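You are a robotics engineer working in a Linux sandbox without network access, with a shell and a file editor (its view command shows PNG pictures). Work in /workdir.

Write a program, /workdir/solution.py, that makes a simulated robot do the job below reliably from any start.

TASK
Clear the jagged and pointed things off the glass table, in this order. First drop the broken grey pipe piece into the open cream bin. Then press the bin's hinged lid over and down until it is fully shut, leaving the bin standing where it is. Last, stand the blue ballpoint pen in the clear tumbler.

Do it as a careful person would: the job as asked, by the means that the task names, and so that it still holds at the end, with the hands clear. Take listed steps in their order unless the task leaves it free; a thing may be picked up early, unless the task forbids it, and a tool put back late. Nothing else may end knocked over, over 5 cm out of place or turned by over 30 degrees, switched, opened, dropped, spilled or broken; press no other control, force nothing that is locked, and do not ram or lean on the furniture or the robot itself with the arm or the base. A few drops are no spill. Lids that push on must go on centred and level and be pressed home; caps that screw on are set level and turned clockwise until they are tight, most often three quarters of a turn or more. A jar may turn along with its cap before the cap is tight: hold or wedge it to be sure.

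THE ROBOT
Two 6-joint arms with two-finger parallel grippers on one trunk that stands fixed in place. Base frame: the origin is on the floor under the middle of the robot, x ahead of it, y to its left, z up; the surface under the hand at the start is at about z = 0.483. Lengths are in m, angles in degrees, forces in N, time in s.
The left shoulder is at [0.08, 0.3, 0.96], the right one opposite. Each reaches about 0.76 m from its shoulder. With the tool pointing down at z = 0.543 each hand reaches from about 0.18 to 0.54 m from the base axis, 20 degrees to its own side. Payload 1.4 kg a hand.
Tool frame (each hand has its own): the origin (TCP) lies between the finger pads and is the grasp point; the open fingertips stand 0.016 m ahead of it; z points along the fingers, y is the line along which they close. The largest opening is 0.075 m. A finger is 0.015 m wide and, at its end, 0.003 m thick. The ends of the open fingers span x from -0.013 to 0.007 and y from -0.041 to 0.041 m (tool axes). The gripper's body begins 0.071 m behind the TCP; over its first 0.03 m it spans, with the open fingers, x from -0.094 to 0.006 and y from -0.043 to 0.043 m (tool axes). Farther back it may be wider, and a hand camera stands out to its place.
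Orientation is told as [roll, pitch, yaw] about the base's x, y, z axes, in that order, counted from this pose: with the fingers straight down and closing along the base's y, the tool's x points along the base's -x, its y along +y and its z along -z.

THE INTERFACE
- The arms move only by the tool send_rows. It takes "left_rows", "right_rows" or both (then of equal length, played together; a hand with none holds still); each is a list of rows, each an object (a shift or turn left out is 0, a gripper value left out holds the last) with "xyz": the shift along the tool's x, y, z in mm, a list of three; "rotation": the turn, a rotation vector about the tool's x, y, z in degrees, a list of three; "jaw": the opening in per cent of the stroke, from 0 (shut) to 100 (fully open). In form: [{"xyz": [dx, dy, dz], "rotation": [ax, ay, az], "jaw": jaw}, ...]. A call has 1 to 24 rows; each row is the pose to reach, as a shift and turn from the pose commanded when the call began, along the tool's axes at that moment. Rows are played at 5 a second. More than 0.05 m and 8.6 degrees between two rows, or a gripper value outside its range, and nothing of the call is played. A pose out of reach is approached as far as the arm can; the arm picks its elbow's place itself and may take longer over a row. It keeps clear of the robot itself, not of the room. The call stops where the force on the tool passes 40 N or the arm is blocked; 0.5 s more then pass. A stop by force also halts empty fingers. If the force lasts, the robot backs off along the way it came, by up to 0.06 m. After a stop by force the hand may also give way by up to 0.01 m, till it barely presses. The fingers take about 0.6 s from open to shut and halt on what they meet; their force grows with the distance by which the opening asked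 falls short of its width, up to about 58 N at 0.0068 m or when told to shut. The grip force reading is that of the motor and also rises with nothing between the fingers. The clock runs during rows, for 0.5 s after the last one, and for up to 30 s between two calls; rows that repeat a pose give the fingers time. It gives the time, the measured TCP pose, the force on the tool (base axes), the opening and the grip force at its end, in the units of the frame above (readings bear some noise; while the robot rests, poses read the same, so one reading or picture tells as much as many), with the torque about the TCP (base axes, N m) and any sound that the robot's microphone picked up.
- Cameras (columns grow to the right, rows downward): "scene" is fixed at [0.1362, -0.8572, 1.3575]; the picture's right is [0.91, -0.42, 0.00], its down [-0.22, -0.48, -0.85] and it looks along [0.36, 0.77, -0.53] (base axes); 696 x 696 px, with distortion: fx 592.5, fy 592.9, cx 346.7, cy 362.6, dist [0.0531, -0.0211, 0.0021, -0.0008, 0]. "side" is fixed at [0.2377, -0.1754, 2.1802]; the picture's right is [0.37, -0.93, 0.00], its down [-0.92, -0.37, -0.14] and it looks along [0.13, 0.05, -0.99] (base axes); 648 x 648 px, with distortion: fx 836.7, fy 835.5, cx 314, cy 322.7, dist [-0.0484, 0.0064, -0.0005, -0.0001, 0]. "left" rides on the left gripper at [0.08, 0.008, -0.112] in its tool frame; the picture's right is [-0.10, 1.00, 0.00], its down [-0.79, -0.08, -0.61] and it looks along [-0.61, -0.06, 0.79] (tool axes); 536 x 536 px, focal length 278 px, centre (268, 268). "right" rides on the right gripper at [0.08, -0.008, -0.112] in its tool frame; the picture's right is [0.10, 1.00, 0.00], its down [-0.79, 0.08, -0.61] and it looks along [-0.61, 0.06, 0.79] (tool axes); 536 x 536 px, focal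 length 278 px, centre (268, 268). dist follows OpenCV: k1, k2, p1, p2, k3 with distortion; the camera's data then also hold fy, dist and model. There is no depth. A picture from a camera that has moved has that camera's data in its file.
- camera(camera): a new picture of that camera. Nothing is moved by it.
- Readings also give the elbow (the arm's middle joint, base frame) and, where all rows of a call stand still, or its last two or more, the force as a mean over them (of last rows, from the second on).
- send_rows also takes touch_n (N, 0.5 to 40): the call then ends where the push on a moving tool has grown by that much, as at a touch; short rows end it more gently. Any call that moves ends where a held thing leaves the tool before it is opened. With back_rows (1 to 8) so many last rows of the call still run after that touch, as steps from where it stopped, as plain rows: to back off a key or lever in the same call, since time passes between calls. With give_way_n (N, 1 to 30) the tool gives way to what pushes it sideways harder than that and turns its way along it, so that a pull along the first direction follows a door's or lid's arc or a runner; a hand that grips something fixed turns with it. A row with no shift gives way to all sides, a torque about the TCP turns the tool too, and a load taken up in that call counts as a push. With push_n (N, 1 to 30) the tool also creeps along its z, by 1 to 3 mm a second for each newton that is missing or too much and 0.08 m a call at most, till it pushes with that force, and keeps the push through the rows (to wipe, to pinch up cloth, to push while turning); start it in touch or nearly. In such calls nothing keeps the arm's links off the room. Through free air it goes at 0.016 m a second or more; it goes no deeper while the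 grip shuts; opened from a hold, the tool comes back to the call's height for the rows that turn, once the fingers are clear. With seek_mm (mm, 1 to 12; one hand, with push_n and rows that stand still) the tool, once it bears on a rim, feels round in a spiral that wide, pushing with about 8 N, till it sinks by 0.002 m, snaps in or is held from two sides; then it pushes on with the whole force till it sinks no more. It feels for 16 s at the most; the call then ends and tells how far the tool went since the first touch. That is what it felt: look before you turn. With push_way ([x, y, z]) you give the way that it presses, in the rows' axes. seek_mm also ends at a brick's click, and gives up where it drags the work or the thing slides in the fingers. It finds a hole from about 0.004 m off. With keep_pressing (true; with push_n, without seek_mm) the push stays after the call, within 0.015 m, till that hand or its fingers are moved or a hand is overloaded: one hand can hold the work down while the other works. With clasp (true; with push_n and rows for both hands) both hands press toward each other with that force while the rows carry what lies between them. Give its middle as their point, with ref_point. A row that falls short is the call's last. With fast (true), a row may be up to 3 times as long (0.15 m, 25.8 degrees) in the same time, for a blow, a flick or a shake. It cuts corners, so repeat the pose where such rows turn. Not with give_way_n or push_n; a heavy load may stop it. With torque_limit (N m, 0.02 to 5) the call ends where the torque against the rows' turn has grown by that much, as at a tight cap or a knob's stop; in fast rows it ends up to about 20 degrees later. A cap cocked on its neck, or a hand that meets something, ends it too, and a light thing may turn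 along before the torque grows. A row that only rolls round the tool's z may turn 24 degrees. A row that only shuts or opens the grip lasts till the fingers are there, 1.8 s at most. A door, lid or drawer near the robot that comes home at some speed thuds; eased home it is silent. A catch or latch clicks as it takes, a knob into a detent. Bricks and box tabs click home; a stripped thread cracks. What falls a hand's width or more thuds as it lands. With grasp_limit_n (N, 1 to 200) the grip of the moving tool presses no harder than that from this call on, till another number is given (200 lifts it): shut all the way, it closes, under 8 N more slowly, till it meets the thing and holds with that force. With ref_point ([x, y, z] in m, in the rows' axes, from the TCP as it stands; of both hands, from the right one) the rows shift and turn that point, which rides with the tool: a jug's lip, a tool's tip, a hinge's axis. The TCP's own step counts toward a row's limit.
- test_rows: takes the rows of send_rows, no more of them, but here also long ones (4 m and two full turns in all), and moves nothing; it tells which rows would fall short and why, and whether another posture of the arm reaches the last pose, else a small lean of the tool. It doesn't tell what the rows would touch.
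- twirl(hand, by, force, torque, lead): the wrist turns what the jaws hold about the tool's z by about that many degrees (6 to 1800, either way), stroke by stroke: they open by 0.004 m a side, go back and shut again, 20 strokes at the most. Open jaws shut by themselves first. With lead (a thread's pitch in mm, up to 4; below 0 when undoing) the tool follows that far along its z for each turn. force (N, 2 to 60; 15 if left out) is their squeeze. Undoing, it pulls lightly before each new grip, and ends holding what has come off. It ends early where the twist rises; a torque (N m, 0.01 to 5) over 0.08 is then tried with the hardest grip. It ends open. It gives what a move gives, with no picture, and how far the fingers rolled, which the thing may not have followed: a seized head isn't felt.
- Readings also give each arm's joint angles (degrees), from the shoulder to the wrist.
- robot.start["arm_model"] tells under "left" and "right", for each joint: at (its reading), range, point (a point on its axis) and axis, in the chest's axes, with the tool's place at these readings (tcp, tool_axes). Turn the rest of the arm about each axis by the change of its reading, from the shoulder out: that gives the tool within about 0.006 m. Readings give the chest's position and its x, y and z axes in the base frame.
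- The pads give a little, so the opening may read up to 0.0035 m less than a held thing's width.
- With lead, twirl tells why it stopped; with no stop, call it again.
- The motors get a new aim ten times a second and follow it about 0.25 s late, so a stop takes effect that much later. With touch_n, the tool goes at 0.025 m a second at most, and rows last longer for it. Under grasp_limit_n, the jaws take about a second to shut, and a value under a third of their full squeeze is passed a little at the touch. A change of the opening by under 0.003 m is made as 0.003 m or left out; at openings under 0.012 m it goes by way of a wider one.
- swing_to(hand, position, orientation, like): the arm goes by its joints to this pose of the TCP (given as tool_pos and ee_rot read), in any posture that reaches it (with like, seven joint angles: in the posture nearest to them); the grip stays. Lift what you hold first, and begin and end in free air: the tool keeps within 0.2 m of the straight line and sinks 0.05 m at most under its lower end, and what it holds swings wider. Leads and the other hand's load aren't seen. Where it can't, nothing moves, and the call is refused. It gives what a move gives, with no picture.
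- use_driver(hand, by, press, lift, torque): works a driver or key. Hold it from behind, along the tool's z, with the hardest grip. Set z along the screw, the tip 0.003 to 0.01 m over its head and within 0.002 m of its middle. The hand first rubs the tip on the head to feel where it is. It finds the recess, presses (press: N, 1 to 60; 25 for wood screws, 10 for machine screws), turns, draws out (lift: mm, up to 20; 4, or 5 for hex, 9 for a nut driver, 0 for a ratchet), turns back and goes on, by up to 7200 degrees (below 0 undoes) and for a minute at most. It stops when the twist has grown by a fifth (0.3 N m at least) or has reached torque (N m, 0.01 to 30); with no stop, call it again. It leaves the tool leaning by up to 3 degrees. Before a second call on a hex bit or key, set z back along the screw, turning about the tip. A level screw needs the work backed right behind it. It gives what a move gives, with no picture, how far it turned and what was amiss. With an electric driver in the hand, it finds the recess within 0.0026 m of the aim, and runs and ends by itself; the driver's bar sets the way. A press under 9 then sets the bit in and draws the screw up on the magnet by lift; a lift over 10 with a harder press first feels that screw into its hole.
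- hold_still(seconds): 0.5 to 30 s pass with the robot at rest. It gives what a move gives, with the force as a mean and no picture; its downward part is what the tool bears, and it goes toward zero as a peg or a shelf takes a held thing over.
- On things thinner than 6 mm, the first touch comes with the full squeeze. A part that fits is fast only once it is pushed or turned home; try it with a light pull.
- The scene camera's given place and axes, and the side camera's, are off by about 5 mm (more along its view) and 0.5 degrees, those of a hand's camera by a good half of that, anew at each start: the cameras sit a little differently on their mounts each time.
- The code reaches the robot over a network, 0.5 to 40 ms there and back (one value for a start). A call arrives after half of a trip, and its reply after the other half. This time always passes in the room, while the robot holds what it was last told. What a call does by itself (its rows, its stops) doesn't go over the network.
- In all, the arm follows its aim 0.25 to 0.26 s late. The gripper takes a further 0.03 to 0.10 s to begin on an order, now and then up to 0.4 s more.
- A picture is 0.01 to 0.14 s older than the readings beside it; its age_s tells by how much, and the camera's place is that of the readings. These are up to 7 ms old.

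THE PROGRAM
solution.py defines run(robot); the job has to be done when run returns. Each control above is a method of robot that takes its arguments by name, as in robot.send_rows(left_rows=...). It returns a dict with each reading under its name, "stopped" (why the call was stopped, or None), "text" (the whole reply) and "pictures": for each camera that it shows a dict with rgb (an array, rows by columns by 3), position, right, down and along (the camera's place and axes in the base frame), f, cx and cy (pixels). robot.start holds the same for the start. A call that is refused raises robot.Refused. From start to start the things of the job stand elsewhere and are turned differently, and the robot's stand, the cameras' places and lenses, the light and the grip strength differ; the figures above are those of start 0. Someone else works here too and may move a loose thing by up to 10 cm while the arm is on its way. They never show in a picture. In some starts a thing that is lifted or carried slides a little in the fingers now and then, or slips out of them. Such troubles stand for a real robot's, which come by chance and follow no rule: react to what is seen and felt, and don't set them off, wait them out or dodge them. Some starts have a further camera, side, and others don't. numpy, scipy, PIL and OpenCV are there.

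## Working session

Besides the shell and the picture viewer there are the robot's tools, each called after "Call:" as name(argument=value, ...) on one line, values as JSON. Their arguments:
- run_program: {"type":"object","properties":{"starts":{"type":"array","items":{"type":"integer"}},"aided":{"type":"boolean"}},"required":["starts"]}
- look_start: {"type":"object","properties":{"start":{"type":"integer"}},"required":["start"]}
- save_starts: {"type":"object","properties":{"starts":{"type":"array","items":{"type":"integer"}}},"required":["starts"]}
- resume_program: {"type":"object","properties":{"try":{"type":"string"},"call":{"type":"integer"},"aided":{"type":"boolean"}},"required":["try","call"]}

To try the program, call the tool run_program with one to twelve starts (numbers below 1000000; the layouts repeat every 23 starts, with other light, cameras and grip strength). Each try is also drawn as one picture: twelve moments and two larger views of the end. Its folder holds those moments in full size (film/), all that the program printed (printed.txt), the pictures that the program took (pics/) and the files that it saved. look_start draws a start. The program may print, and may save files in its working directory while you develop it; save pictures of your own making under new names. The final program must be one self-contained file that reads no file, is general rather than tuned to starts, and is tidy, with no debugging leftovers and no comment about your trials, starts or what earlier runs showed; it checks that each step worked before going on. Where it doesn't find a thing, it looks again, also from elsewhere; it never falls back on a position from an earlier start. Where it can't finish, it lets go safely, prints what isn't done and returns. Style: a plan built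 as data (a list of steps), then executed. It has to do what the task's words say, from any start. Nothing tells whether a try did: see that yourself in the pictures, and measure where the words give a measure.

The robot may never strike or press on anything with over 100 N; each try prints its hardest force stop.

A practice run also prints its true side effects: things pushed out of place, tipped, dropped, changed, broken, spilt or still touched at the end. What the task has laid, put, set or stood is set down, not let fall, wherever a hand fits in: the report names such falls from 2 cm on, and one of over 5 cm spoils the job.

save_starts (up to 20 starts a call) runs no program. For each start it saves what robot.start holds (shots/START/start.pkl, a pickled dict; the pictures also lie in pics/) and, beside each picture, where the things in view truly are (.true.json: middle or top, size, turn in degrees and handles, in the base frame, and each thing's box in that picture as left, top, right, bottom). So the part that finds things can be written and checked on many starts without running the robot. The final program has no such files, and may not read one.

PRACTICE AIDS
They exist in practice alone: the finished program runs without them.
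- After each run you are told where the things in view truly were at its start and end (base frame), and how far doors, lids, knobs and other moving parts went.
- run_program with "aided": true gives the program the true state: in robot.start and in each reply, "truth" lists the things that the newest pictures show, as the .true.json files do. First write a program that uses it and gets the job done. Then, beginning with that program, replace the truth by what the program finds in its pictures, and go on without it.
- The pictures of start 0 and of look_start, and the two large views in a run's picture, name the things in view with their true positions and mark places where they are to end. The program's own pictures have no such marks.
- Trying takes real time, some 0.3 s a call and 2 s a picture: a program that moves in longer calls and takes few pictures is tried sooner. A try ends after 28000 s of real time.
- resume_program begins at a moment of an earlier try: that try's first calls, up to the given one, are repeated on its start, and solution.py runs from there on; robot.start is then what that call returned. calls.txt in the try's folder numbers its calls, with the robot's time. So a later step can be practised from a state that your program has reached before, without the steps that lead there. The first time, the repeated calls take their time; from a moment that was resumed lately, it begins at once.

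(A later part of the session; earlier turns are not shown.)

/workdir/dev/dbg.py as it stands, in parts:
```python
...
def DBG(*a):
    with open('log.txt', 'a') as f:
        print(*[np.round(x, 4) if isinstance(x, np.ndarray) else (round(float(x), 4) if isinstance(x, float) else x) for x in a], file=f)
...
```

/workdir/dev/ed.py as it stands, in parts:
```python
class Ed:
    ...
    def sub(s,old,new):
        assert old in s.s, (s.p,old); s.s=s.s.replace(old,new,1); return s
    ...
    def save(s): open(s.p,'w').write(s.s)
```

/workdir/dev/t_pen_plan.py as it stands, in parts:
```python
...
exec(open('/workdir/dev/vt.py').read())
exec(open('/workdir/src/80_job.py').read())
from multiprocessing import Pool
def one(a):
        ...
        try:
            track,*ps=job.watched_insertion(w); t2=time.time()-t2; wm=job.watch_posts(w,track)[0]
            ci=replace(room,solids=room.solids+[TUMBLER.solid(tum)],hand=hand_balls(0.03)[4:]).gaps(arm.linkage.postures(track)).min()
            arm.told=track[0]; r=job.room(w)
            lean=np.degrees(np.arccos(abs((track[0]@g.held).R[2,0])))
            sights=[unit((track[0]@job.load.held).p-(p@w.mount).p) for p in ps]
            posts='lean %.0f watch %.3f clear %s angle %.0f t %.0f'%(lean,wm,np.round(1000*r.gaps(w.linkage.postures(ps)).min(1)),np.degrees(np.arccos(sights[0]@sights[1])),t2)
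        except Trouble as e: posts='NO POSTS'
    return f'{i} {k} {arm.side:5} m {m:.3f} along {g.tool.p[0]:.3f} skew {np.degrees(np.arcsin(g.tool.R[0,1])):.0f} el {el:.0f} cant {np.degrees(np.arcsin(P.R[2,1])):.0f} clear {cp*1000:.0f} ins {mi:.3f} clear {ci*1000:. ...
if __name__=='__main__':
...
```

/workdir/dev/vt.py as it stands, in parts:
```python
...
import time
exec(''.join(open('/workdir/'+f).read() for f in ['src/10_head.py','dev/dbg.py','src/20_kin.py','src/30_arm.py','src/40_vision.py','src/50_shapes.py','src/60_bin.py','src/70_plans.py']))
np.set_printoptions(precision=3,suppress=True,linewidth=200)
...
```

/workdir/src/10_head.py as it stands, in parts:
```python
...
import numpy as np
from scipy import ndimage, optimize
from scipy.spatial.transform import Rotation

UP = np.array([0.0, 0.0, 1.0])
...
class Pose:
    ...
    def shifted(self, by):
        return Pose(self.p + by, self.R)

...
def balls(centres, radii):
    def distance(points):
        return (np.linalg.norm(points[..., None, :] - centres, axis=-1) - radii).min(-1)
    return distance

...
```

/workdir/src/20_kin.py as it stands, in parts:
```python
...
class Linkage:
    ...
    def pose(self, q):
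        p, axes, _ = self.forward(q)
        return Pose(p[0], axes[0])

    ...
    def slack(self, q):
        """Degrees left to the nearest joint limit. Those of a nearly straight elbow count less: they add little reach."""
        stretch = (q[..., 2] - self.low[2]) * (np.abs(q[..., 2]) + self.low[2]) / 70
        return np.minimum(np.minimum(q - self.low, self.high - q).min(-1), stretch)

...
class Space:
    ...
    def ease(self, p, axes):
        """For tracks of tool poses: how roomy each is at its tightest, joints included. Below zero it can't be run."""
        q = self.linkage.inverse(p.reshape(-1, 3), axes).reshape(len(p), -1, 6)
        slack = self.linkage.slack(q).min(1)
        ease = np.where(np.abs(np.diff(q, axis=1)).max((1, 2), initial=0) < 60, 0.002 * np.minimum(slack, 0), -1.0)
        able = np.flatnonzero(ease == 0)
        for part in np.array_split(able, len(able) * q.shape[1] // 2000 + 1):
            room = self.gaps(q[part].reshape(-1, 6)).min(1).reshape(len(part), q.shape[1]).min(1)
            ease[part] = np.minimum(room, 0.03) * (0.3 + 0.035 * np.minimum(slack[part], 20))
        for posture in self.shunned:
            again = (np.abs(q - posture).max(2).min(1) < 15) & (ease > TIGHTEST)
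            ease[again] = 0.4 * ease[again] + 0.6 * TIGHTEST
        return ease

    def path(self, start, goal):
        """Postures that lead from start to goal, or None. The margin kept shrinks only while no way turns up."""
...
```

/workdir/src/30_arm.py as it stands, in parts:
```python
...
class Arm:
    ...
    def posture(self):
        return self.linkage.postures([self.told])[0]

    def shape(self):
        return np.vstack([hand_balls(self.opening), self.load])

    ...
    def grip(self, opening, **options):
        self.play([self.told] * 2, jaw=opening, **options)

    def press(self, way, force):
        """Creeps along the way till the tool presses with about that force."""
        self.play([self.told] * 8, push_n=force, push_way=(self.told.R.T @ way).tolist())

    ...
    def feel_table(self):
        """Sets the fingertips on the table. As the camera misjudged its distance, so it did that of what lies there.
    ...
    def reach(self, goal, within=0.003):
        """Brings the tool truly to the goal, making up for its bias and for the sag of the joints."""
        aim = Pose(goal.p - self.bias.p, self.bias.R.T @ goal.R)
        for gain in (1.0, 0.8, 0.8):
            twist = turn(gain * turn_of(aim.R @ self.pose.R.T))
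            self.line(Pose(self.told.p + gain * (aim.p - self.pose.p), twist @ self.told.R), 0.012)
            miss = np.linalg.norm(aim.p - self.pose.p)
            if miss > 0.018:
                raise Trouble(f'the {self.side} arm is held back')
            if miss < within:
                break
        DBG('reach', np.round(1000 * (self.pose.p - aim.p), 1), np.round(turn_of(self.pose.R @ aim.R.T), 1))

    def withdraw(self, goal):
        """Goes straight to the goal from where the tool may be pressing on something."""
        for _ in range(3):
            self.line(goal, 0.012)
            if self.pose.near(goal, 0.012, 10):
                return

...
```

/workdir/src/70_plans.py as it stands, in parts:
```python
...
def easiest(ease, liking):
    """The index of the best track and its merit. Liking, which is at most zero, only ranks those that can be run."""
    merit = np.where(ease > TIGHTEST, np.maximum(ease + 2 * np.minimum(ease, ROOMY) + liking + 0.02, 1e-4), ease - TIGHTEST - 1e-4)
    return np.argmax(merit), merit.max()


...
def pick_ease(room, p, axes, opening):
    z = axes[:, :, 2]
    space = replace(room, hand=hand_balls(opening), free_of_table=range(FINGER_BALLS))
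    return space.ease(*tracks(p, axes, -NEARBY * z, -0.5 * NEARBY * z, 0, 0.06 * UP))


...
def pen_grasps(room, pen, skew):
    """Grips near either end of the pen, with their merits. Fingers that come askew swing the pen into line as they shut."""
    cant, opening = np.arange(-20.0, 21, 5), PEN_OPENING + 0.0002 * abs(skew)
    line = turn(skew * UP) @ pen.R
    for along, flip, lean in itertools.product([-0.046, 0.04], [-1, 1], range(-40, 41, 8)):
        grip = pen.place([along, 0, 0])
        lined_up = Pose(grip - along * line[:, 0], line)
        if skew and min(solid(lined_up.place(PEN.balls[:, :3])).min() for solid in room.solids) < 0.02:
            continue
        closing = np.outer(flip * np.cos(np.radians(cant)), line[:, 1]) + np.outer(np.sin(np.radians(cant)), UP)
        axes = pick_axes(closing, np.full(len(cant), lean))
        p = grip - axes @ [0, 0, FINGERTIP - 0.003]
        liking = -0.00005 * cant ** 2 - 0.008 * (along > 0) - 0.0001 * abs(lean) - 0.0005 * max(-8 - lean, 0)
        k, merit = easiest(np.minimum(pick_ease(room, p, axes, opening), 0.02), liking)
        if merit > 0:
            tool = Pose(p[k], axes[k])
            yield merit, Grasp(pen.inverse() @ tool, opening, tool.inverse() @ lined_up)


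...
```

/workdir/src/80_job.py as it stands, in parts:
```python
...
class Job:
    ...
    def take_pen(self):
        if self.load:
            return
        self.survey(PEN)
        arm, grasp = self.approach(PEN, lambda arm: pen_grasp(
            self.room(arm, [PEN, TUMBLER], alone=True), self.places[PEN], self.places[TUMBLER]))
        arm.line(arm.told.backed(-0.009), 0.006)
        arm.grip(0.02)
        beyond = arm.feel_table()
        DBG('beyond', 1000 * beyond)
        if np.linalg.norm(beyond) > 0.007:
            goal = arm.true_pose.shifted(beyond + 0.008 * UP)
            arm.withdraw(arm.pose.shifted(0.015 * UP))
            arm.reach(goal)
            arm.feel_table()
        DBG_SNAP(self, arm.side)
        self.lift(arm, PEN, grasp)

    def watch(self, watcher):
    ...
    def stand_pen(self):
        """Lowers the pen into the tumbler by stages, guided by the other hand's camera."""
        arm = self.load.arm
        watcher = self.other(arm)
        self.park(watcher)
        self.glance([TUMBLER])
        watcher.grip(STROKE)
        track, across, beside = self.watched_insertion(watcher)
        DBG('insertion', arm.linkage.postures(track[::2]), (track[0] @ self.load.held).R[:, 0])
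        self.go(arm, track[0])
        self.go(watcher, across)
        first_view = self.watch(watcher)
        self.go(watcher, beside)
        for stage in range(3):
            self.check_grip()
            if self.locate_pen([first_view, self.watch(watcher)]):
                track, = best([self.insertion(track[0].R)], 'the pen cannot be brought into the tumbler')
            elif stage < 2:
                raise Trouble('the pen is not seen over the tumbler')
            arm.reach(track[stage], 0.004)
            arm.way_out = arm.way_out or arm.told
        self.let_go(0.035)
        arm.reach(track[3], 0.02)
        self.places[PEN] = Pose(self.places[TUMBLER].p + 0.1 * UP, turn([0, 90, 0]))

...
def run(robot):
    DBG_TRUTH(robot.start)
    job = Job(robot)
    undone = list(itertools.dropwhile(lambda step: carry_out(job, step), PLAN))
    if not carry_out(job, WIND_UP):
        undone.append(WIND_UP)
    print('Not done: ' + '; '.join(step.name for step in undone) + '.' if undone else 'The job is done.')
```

View /workdir/dev/m1.jpg

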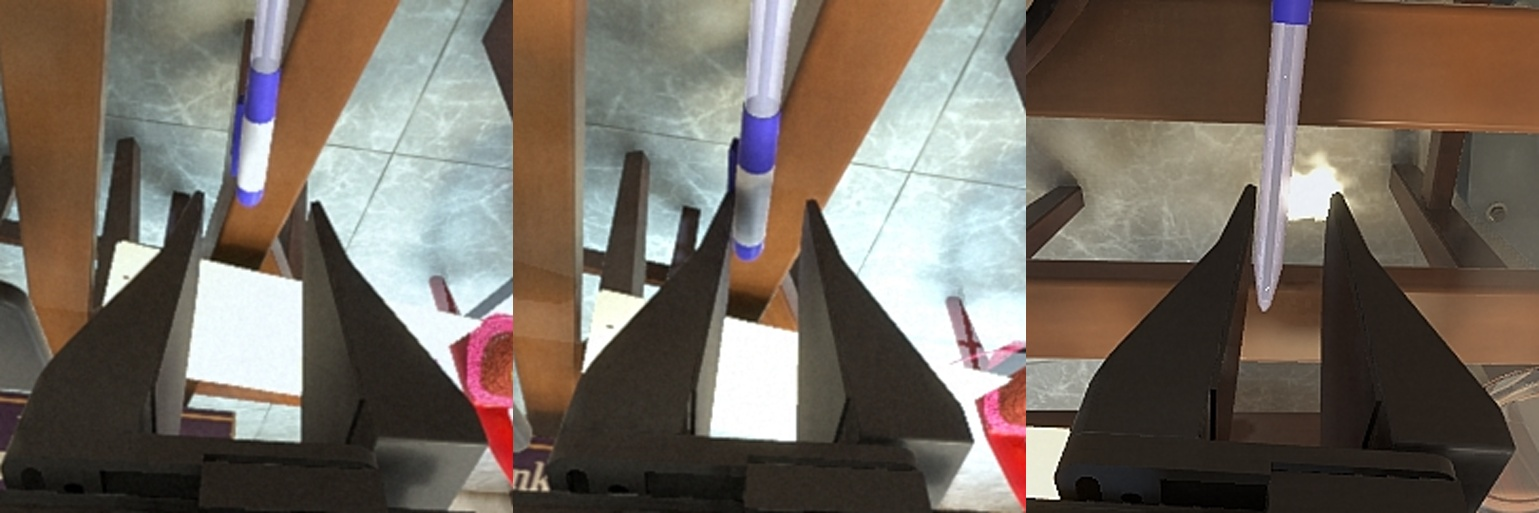

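```bash
cd /workdir && python - <<'E'
import sys; sys.path.insert(0,'dev')
from ed import Ed
Ed('10_head.py').sub("from scipy import ndimage, optimize\n","from scipy.spatial.distance import cdist\n").sub("""        return (np.linalg.norm(points[..., None, :] - centres, axis=-1) - radii).min(-1)
""","""        parts = np.array_split(points.reshape(-1, 3), points.size // 3000 + 1)
        return np.concatenate([(cdist(part, centres) - radii).min(1) for part in parts]).reshape(points.shape[:-1])
""").save()
Ed('20_kin.py').sub("self.low[2]) / 70","self.low[2]) / 110").sub("again = (np.abs(q - posture).max(2).min(1) < 15)","again = ((np.abs(q - posture) * [1, 0.6, 0.3, 0.5, 1, 1]).max(2).min(1) < 15)").save()
Ed('30_arm.py').sub('''        """Brings the tool truly to the goal, making up for its bias and for the sag of the joints."""
''','''        """Brings the tool truly to the goal, making up for its bias and for the sag of the joints.

        With a nearly straight elbow the sag is left as it is: small corrections would take wide swings of the joints.
        """
''').sub("            if miss < within:\n","            if miss < within or self.posture[2] < 28:\n").sub("DBG('reach', ","DBG('reach', 'elbow %.0f' % self.posture[2], ").save()
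Ed('70_plans.py').sub("easiest(np.minimum(pick_ease(room, p, axes, opening), 0.02), liking)","easiest(pick_ease(room, p, axes, opening), liking)").save()
Ed('80_job.py').sub("""        arm.grip(0.02)
        beyond""","""        beyond""").sub("""            arm.reach(goal)
            arm.feel_table()
""","""            arm.reach(goal)
            arm.press(-UP, 3)
        arm.grip(0.018)
        arm.press(-UP, 3)
""").sub("        arm.reach(track[3], 0.02)\n","        arm.withdraw(arm.pose.shifted(track[3].p - track[2].p))\n").sub("""    print('Not done""","""    DBG('peak MB', __import__('resource').getrusage(0).ru_maxrss // 1024, 'cpu', __import__('time').process_time())
    print('Not done""").save()
E
grep -n "ndimage\|optimize" src/*.py; export OMP_NUM_THREADS=1 OPENBLAS_NUM_THREADS=1
sed -i 's/el {el:.0f} cant/el {el:.0f} elbow {arm.linkage.postures([P])[0,2]:.0f} cant/' dev/t_pen_plan.py; /usr/bin/time -v timeout 570 python dev/t_pen_plan.py 0 all 2>&1 | grep -v "^\s" ; 
```

```text
bash: line 185: /usr/bin/time: No such file or directory
```

```bash
cd /workdir && ls && wc -l src/*.py dev/dbg.py && cat src/10_head.py src/20_kin.py src/30_arm.py
```

```text
dev
pics
runs
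shots
solution.py
src
start0
  124 src/10_head.py
  207 src/20_kin.py
  147 src/30_arm.py
  264 src/40_vision.py
  238 src/50_shapes.py
   44 src/60_bin.py
  217 src/70_plans.py
  508 src/80_job.py
   38 dev/dbg.py
 1787 total
"""Drop the broken pipe piece in the bin, shut the bin's lid, stand the pen in the tumbler."""
import itertools
import math
from dataclasses import dataclass, replace

import cv2
import numpy as np
from scipy.spatial.distance import cdist
from scipy.spatial.transform import Rotation

UP = np.array([0.0, 0.0, 1.0])
TOOL_DOWN = np.diag([-1.0, 1.0, -1.0])
TABLE = 0.483
STROKE = 0.075
FINGERTIP = 0.016


class Trouble(Exception):
    """A step did not work out; it may be tried again."""


# ---------------------------------------------------------------- geometry

def unit(v):
    v = np.asarray(v, float)
    return v / np.linalg.norm(v, axis=-1, keepdims=True)


def heading(degrees):
    a = np.radians(degrees)
    return np.stack([np.cos(a), np.sin(a), 0 * a], -1)


def bearing(v):
    return math.degrees(math.atan2(v[1], v[0]))


def turn(rotation_vector):
    return Rotation.from_rotvec(np.radians(rotation_vector)).as_matrix()


def turn_of(matrix):
    return np.degrees(Rotation.from_matrix(matrix).as_rotvec())


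def axes_from(y, z):
    """Axes (as columns) with this z and with y as near to the given one as may be."""
    z = unit(z)
    x = unit(np.cross(y, z))
    return np.stack([x, np.cross(z, x), z], -1)


def dot(a, b):
    return (a * b).sum(-1)


def combinations(*values):
    return [g.ravel() for g in np.meshgrid(*values)]


@dataclass
class Pose:
    p: np.ndarray
    R: np.ndarray

    def __matmul__(self, other):
        return Pose(self.p + self.R @ other.p, self.R @ other.R)

    def inverse(self):
        return Pose(-self.R.T @ self.p, self.R.T)

    def place(self, points):
        return self.p + np.asarray(points) @ self.R.T

    def shifted(self, by):
        return Pose(self.p + by, self.R)

    def backed(self, by):
        return self.shifted(-by * self.R[:, 2])

    def near(self, other, distance, degrees):
        return (np.linalg.norm(self.p - other.p) < distance
                and (self.R * other.R).sum() > 1 + 2 * math.cos(math.radians(degrees)))

    def line_to(self, goal, step, angle_step):
        """Poses from just after this one up to the goal."""
        w = turn_of(self.R.T @ goal.R)
        n = max(1, math.ceil(max(np.linalg.norm(goal.p - self.p) / step, np.linalg.norm(w) / angle_step)))
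        return [Pose(self.p + (goal.p - self.p) * k / n, self.R @ turn(w * k / n)) for k in range(1, n + 1)]


def rounded_distance(*beyond):
    """Signed distance to a solid, from how far a point lies beyond each pair of its faces."""
    beyond = np.stack(beyond)
    return np.linalg.norm(np.maximum(beyond, 0), axis=0) + np.minimum(beyond.max(0), 0)


def cylinder(centre, axis, radius, half_length):
    def distance(points):
        d = points - centre
        along = d @ axis
        across = np.sqrt(np.maximum(dot(d, d) - along ** 2, 0))
        return rounded_distance(across - radius, np.abs(along) - half_length)
    return distance


def box(centre, half_size, axes=np.eye(3)):
    def distance(points):
        return rounded_distance(*np.moveaxis(np.abs((points - centre) @ axes) - half_size, -1, 0))
    return distance


def balls(centres, radii):
    def distance(points):
        parts = np.array_split(points.reshape(-1, 3), points.size // 3000 + 1)
        return np.concatenate([(cdist(part, centres) - radii).min(1) for part in parts]).reshape(points.shape[:-1])
    return distance


def segment_distance(points, a, b):
    t = np.clip(dot(points - a, b - a) / dot(b - a, b - a), 0, 1)
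    return np.linalg.norm(points - a - t[..., None] * (b - a), axis=-1)


# ---------------------------------------------------------------- the arm's shape and paths

TRUNK = [box([0.01, 0, 0.822], [0.15, 0.435, 0.036]), cylinder([0, 0, 0.4], UP, 0.11, 0.4),
         cylinder([-0.03, 0, 1.4], UP, 0.06, 0.55)]
FINGER_BALLS = 8
TIGHTEST = 0.002


def hand_balls(opening):
    """Balls (x, y, z, radius in the tool frame) that cover the hand; the fingers' ends come first."""
    h = opening / 2
    finger = [(0, h + 0.002, 0.010, 0.006), (-0.002, h + 0.004, -0.002, 0.009), (-0.019, h + 0.004, -0.009, 0.009),
              (-0.005, h + 0.008, -0.018, 0.013), (-0.006, h + 0.014, -0.04, 0.016), (-0.036, h + 0.007, -0.03, 0.013)]
    finger += [(x, y, z, r) for x in (-0.030, -0.056, -0.082)
               for y, z, r in ((max(h + 0.022, 0.04), -0.052, 0.017), (0.03, -0.062, 0.02))]
    body = [(-0.015, 0, -0.068, 0.022), (-0.08, 0, -0.075, 0.024), (-0.0435, 0, -0.1, 0.033),
            (-0.0435, 0, -0.135, 0.033), (0.015, 0, -0.122, 0.012), (0.045, 0, -0.12, 0.014), (0.086, 0, -0.12, 0.026)]
    return np.array([(x, s * y, z, r) for x, y, z, r in finger for s in (-1, 1)] + body)


def hand_hulls(opening):
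    """Corners of the two fingers and of the gripper's body, in the tool frame."""
    finger = np.array([(0.007, -0.002, 0.019), (0.007, 0.005, 0.019), (-0.013, -0.002, 0.019), (-0.013, 0.005, 0.019),
                       (0.007, -0.002, -0.06), (0.007, 0.031, -0.052), (-0.05, 0.031, -0.052), (-0.05, -0.002, -0.06)])
    finger[:, 1] += opening / 2
    return [finger, finger * [1, -1, 1], np.array(list(itertools.product((-0.094, 0.008), (-0.046, 0.046), (-0.064, -0.15))))]


def hand_distance(points, opening):
    """Distance of points in the tool frame from the fingers and the gripper's body."""
    x, y, z = np.moveaxis(points, -1, 0)
    back, out = FINGERTIP - z, np.abs(y) - opening / 2
    finger = rounded_distance(np.maximum(x - 0.008, 0.6 * (-0.006 - 1.3 * back - x)), np.maximum(-out, out - 0.003 - 0.35 * back), -back)
    return np.minimum(finger, rounded_distance(np.abs(x + 0.044) - 0.05, np.abs(y) - 0.05, z + 0.055))


class Linkage:
    """Closed-form kinematics of one arm. A posture is six angles: swing, shoulder, elbow, wrist pitch, yaw, roll."""

    def __init__(self, start, side):
        model = start['arm_model'][side]
        chest = np.array(start['chest position'])
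        at = np.array(model['point']) + chest
        yaw_axis = np.array(model['axis'][5])
        wrist = at[5] + yaw_axis * ((at[6] - at[5]) @ yaw_axis)
        self.foot = np.array([*at[0, :2], at[1, 2]])
        self.offset = np.linalg.norm(at[1] - self.foot)
        self.upper, self.fore = np.linalg.norm(at[3] - at[1]), np.linalg.norm(at[4] - at[3])
        self.neck = np.linalg.norm(wrist - at[4])
        self.wrist = np.array(model['tool_axes']) @ (wrist - chest - model['tcp'])
        crook = model['at'][3] - math.degrees(math.acos(unit(at[3] - at[1]) @ unit(at[4] - at[3])))
        self.crook = math.radians(crook)
        ranges = np.array(model['range'])[[0, 1, 3, 4, 5, 6]] - np.array([0, 0, crook, -crook, 90, 0])[:, None]
        self.low = np.maximum(ranges[:, 0] + 6, [-100, -70, 14, -180, -75, -180])
        self.high = np.minimum(ranges[:, 1] - 6, [100, 180, 150, 180, 75, 180])

    def forward(self, q):
        """Tool places, tool axes and the joints' places and directions, for an array of postures."""
        swing, shoulder, elbow, pitch, yaw, roll = np.radians(np.atleast_2d(q)).T[..., None]
        out = heading(np.degrees(swing[:, 0]))
        side = np.cross(UP, out)

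        def leaning(angle):
            return np.sin(angle) * out + np.cos(angle) * UP

        fore = shoulder + elbow
        neck, front = leaning(fore + pitch), leaning(fore + pitch - np.pi / 2)
        s = self.foot + self.offset * out
        e = s + self.upper * leaning(shoulder)
        j = e + self.fore * leaning(fore)
        w = j + self.neck * neck
        z = np.cos(yaw) * neck + np.sin(yaw) * side
        y0 = np.cross(front, z)
        x = -np.cos(roll) * front + np.sin(roll) * y0
        axes = np.stack([x, np.cross(z, x), z], -1)
        knuckle = e + 0.06 * leaning(fore + self.crook - np.pi / 2)
        return w - axes @ self.wrist, axes, (s, e, knuckle, j, w, front)

    def pose(self, q):
        p, axes, _ = self.forward(q)
        return Pose(p[0], axes[0])

    def inverse(self, p, axes):
        """Postures for arrays of tool places and axes."""
        p, axes = np.atleast_2d(p), np.reshape(axes, (-1, 3, 3))
        w = p + axes @ self.wrist - self.foot
        swing = np.arctan2(w[:, 1], w[:, 0])
        out = heading(np.degrees(swing))
        z = axes[:, :, 2]
        pitch = np.arctan2(dot(z, out), z[:, 2]) % (2 * np.pi)
        front = -np.cos(pitch)[:, None] * out + np.sin(pitch)[:, None] * UP
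        r = dot(w, out) - self.offset - self.neck * np.sin(pitch)
        h = w[:, 2] - self.neck * np.cos(pitch)
        elbow = np.arccos(np.clip((r * r + h * h - self.upper ** 2 - self.fore ** 2) / (2 * self.upper * self.fore), -1, 1))
        shoulder = np.arctan2(r, h) - np.arctan2(self.fore * np.sin(elbow), self.upper + self.fore * np.cos(elbow))
        yaw = np.arcsin(np.clip(dot(z, np.cross(UP, out)), -1, 1))
        roll = np.arctan2(dot(axes[:, :, 1], front), -dot(axes[:, :, 0], front))
        return np.degrees(np.stack([swing, shoulder, elbow, pitch - shoulder - elbow, yaw, roll], 1))

    def postures(self, poses):
        return self.inverse(np.array([a.p for a in poses]), np.array([a.R for a in poses]))

    def slack(self, q):
        """Degrees left to the nearest joint limit. Those of a nearly straight elbow count less: they add little reach."""
        stretch = (q[..., 2] - self.low[2]) * (np.abs(q[..., 2]) + self.low[2]) / 110
        return np.minimum(np.minimum(q - self.low, self.high - q).min(-1), stretch)

    def balls(self, q, hand):
        """Centres and radii of balls over the hand and the links, and the hand's distance from the links."""
        p, axes, (s, e, knuckle, j, w, front) = self.forward(q)
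        held = p[:, None] + hand[:, :3] @ axes.transpose(0, 2, 1)
        links = [(w, 0.036), (w + 0.062 * front, 0.047), ((w + j) / 2, 0.04), (j, 0.046), (e, 0.055)]
        links += [(j + (knuckle - j) * t, 0.044) for t in (0.2, 0.4, 0.6, 0.8, 1.0)]
        links += [(e + (s - e) * t, 0.044) for t in (0.25, 0.5)]
        own = np.minimum(segment_distance(held, s[:, None], e[:, None]) - 0.04,
                         segment_distance(held, self.foot, self.foot - 0.1 * UP) - 0.055)
        own = np.minimum(own, segment_distance(held, knuckle[:, None], j[:, None]) - 0.035)
        centres = np.concatenate([held, np.stack([c for c, _ in links], 1)], 1)
        return centres, np.r_[hand[:, 3], [r for _, r in links]], (own - hand[:, 3]).min(1)


@dataclass
class Space:
    """The room that an arm has: what stands in it, what the hand holds and the postures in which work went wrong."""
    linkage: Linkage
    solids: list
    hand: np.ndarray
    shunned: list
    free_of_table: tuple = ()

    def gaps(self, q):
        """For each posture, the arm's least distances from the table, from each solid and from itself."""
        centres, radii, own = self.linkage.balls(np.atleast_2d(q), self.hand)
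        height = centres[..., 2] - TABLE
        height[:, list(self.free_of_table)] = 1.0
        distances = [height] + [solid(centres) for solid in self.solids + TRUNK]
        return np.column_stack([(distance - radii).min(1) for distance in distances] + [own + 0.005])

    def ease(self, p, axes):
        """For tracks of tool poses: how roomy each is at its tightest, joints included. Below zero it can't be run."""
        q = self.linkage.inverse(p.reshape(-1, 3), axes).reshape(len(p), -1, 6)
        slack = self.linkage.slack(q).min(1)
        ease = np.where(np.abs(np.diff(q, axis=1)).max((1, 2), initial=0) < 60, 0.002 * np.minimum(slack, 0), -1.0)
        able = np.flatnonzero(ease == 0)
        for part in np.array_split(able, len(able) * q.shape[1] // 2000 + 1):
            room = self.gaps(q[part].reshape(-1, 6)).min(1).reshape(len(part), q.shape[1]).min(1)
            ease[part] = np.minimum(room, 0.03) * (0.3 + 0.035 * np.minimum(slack[part], 20))
        for posture in self.shunned:
            again = ((np.abs(q - posture) * [1, 0.6, 0.3, 0.5, 1, 1]).max(2).min(1) < 15) & (ease > TIGHTEST)
            ease[again] = 0.4 * ease[again] + 0.6 * TIGHTEST
        return ease

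    def path(self, start, goal):
        """Postures that lead from start to goal, or None. The margin kept shrinks only while no way turns up."""
        weight = np.array([1, 1, 1, 0.6, 0.5, 0.3])
        rng = np.random.default_rng(0)
        margins = np.interp(np.arange(1500), [250, 1200], [0.035, 0.012])
        margin, ends = margins[0], self.gaps([start, goal]) - 0.004

        def far(a, b):
            return np.linalg.norm((a - b) * weight, axis=-1)

        def free(a, b):
            q = np.linspace(a, b, int(far(a, b) / 1.2) + 2)
            need = np.minimum(*(gaps + 0.025 * margin * far(q, end)[:, None] for gaps, end in zip(ends, (start, goal))))
            return bool((self.gaps(q) >= np.minimum(need, margin)).all())

        def grow(tree, target):
            nodes, parents = tree
            near = int(np.argmin(far(np.array(nodes), target)))
            while True:
                left = far(nodes[near], target)
                step = target if left < 12 else nodes[near] + (target - nodes[near]) * 12 / left
                if not free(nodes[near], step):
                    return near, False
                nodes.append(step)
                parents.append(near)
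                near = len(nodes) - 1
                if left < 12:
                    return near, True

        def branch(tree, node):
            return [] if node is None else branch(tree, tree[1][node]) + [tree[0][node]]

        if free(start, goal):
            return [start, goal]
        trees = [([start], [None]), ([goal], [None])]
        low = np.maximum(np.minimum(start, goal) - 45, self.linkage.low)
        high = np.minimum(np.maximum(start, goal) + 45, self.linkage.high)
        for k, margin in enumerate(margins):
            a, b = trees[k % 2], trees[1 - k % 2]
            tip, _ = grow(a, rng.uniform(low, high))
            meet, met = grow(b, a[0][tip])
            if met:
                way = branch(a, tip) + branch(b, meet)[::-1][1:]
                way = way if k % 2 == 0 else way[::-1]
                break
        else:
            return None
        for _ in range(120):
            i, j = np.sort(rng.integers(0, len(way) - 1, 2))
            a, b = (way[n] + (way[n + 1] - way[n]) * rng.random() for n in (i, j))
            if i < j and free(a, b):
                way = way[:i + 1] + [a, b] + way[j + 1:]
        return way


# ---------------------------------------------------------------- moving an arm

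NO_BIAS = Pose(np.zeros(3), np.eye(3))


def eye_of(picture):
    return Pose(np.array(picture['position']), np.stack([picture[k] for k in ('right', 'down', 'along')], 1))


class Arm:
    """One arm: its last readings, the pose that it was last told, and its moves."""

    def __init__(self, robot, side, cameras):
        self.robot, self.side = robot, side
        self.linkage = Linkage(robot.start, side)
        self.load = np.zeros((0, 4))
        self.read(robot.start)
        self.told = self.pose
        self.bias = NO_BIAS
        self.way_out = None
        self.shunned = []
        self.mount = self.pose.inverse() @ eye_of(robot.start['pictures'][side])
        self.rest = self.resting_posture([robot.start['pictures'][name]['position'] for name in cameras])

    def resting_posture(self, eyes):
        """A folded posture, swung as far aside as it takes to leave the table in view from these places."""
        spots = np.column_stack(combinations(np.arange(0.22, 0.5, 0.03), np.arange(-0.3, 0.18, 0.03), [TABLE]))

        def drawback(posture):
            centres, radii = self.balls(posture)
            hidden = [(segment_distance(centres[:, None], eye, spots) < radii[:, None]).any(0) for eye in np.array(eyes)]
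            return np.mean(hidden) + 0.001 * abs(posture[0])

        outward = 1 if self.side == 'left' else -1
        return min((np.array([outward * swing, 5, 112, 58, 0, 0], float) for swing in (50, 65, 80)), key=drawback)

    def read(self, reply):
        tilt = Rotation.from_euler('xyz', reply[self.side + '_ee_rot'], degrees=True).as_matrix()
        self.pose = Pose(np.array(reply[self.side + '_tool_pos']), tilt @ TOOL_DOWN)
        self.opening = reply[self.side + '_opening']
        self.force = np.array(reply[self.side + '_contact_force'])
        self.moved_at = reply['clock']
        self.reply = reply

    @property
    def posture(self):
        return self.linkage.postures([self.told])[0]

    def shape(self):
        return np.vstack([hand_balls(self.opening), self.load])

    def balls(self, postures=None, loaded=True):
        """Centres and radii of balls over the arm, as it stands or in all of these postures."""
        hand = self.shape() if loaded else hand_balls(self.opening)
        centres, radii, _ = self.linkage.balls(self.posture if postures is None else postures, hand)
        return centres.reshape(-1, 3), np.tile(radii, len(centres))

    def play(self, poses, jaw=None, **options):
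        """Runs through the poses. Pressing shifts the robot's command, so what was told is kept near what is read."""
        for first in range(0, len(poses), 24):
            part = poses[first:first + 24]
            steps = [self.told.inverse() @ pose for pose in part]
            rows = [{'xyz': (1000 * s.p).tolist(), 'rotation': turn_of(s.R).tolist()} for s in steps]
            if jaw is not None:
                rows = [dict(row, jaw=100 * jaw / STROKE) for row in rows]
            self.read(self.robot.send_rows(**{self.side + '_rows': rows}, **options))
            stopped = self.reply['stopped']
            self.told = self.pose if stopped or 'out of reach' in self.reply['text'] else part[-1]
            DBG('play', self.side, len(part), 'p', self.pose.p, 'err', np.round(1000 * (self.pose.p - part[-1].p), 1), np.round(turn_of(self.pose.R @ part[-1].R.T), 1), 'F', self.force, 'o', self.opening, stopped, extra(self.reply))
            if stopped:
                raise Trouble(f'the {self.side} arm stopped: {stopped}')
        if np.linalg.norm(self.pose.p - self.told.p) > 0.008:
            self.told = Pose(self.pose.p, self.told.R)

    def line(self, goal, step=0.02, **options):
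        self.play(self.told.line_to(goal, step, 250 * step), **options)

    def grip(self, opening, **options):
        self.play([self.told] * 2, jaw=opening, **options)

    def press(self, way, force):
        """Creeps along the way till the tool presses with about that force."""
        self.play([self.told] * 8, push_n=force, push_way=(self.told.R.T @ way).tolist())

    @property
    def true_pose(self):
        return Pose(self.pose.p + self.bias.p, self.bias.R @ self.pose.R)

    def note_eye(self, eye):
        """Learns from where the hand's camera truly is how the tool differs from its readings."""
        true = eye @ self.mount.inverse()
        self.bias = Pose(true.p - self.pose.p, true.R @ self.pose.R.T)

    def feel_table(self):
        """Sets the fingertips on the table. As the camera misjudged its distance, so it did that of what lies there.

        Gives how far along the table that lies beyond where it was seen.
        """
        self.press(-UP, 3)
        tool = self.true_pose
        tips = tool.place([(x, side * self.opening / 2, FINGERTIP) for x in (-0.005, 0.005) for side in (-1, 1)])
        sight = tips.mean(0) - (tool @ self.mount).p
        return (sight / sight[2] - UP) * (tips[:, 2].min() + 0.002 - TABLE)

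    def reach(self, goal, within=0.003):
        """Brings the tool truly to the goal, making up for its bias and for the sag of the joints.

        With a nearly straight elbow the sag is left as it is: small corrections would take wide swings of the joints.
        """
        aim = Pose(goal.p - self.bias.p, self.bias.R.T @ goal.R)
        for gain in (1.0, 0.8, 0.8):
            twist = turn(gain * turn_of(aim.R @ self.pose.R.T))
            self.line(Pose(self.told.p + gain * (aim.p - self.pose.p), twist @ self.told.R), 0.012)
            miss = np.linalg.norm(aim.p - self.pose.p)
            if miss > 0.018:
                raise Trouble(f'the {self.side} arm is held back')
            if miss < within or self.posture[2] < 28:
                break
        DBG('reach', 'elbow %.0f' % self.posture[2], np.round(1000 * (self.pose.p - aim.p), 1), np.round(turn_of(self.pose.R @ aim.R.T), 1))

    def withdraw(self, goal):
        """Goes straight to the goal from where the tool may be pressing on something."""
        for _ in range(3):
            self.line(goal, 0.012)
            if self.pose.near(goal, 0.012, 10):
                return

    def follow(self, way, step=0.026):
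        """Runs along a chain of postures, slowly at its ends and at its bends, which the arm would otherwise cut."""
        legs = [np.linspace(a, b, int(np.abs(b - a).max() * 4) + 1, endpoint=False) for a, b in zip(way, way[1:])]
        dense = np.vstack(legs + [way[-1]])
        p, axes, _ = self.linkage.forward(dense)
        turned = np.degrees(Rotation.from_matrix(axes[:-1].transpose(0, 2, 1) @ axes[1:]).magnitude())
        moves = np.diff(dense, axis=0)
        cost = np.maximum.reduce([np.linalg.norm(np.diff(p, axis=0), axis=1) / step, turned / (230 * step),
                                  np.abs(moves).max(1) / (230 * step)])
        cost[1:] += 2.5 * np.linalg.norm(np.diff(unit(moves + 1e-9), axis=0), axis=1)
        total = np.r_[0, np.cumsum(cost)]
        n = math.ceil(total[-1]) + 1
        marks = (np.r_[np.arange(n - 1) + 0.5, n - 1] / max(n - 1, 1)) * total[-1] if n > 1 else total[-1:]
        picks = np.minimum(np.searchsorted(total, marks), len(dense) - 1)
        self.bias, self.way_out = NO_BIAS, None
        self.play([Pose(p[k], axes[k]) for k in picks])
        if not self.pose.near(Pose(p[-1], axes[-1]), 0.04, 15):
            raise Trouble(f'the {self.side} arm fell short')
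```

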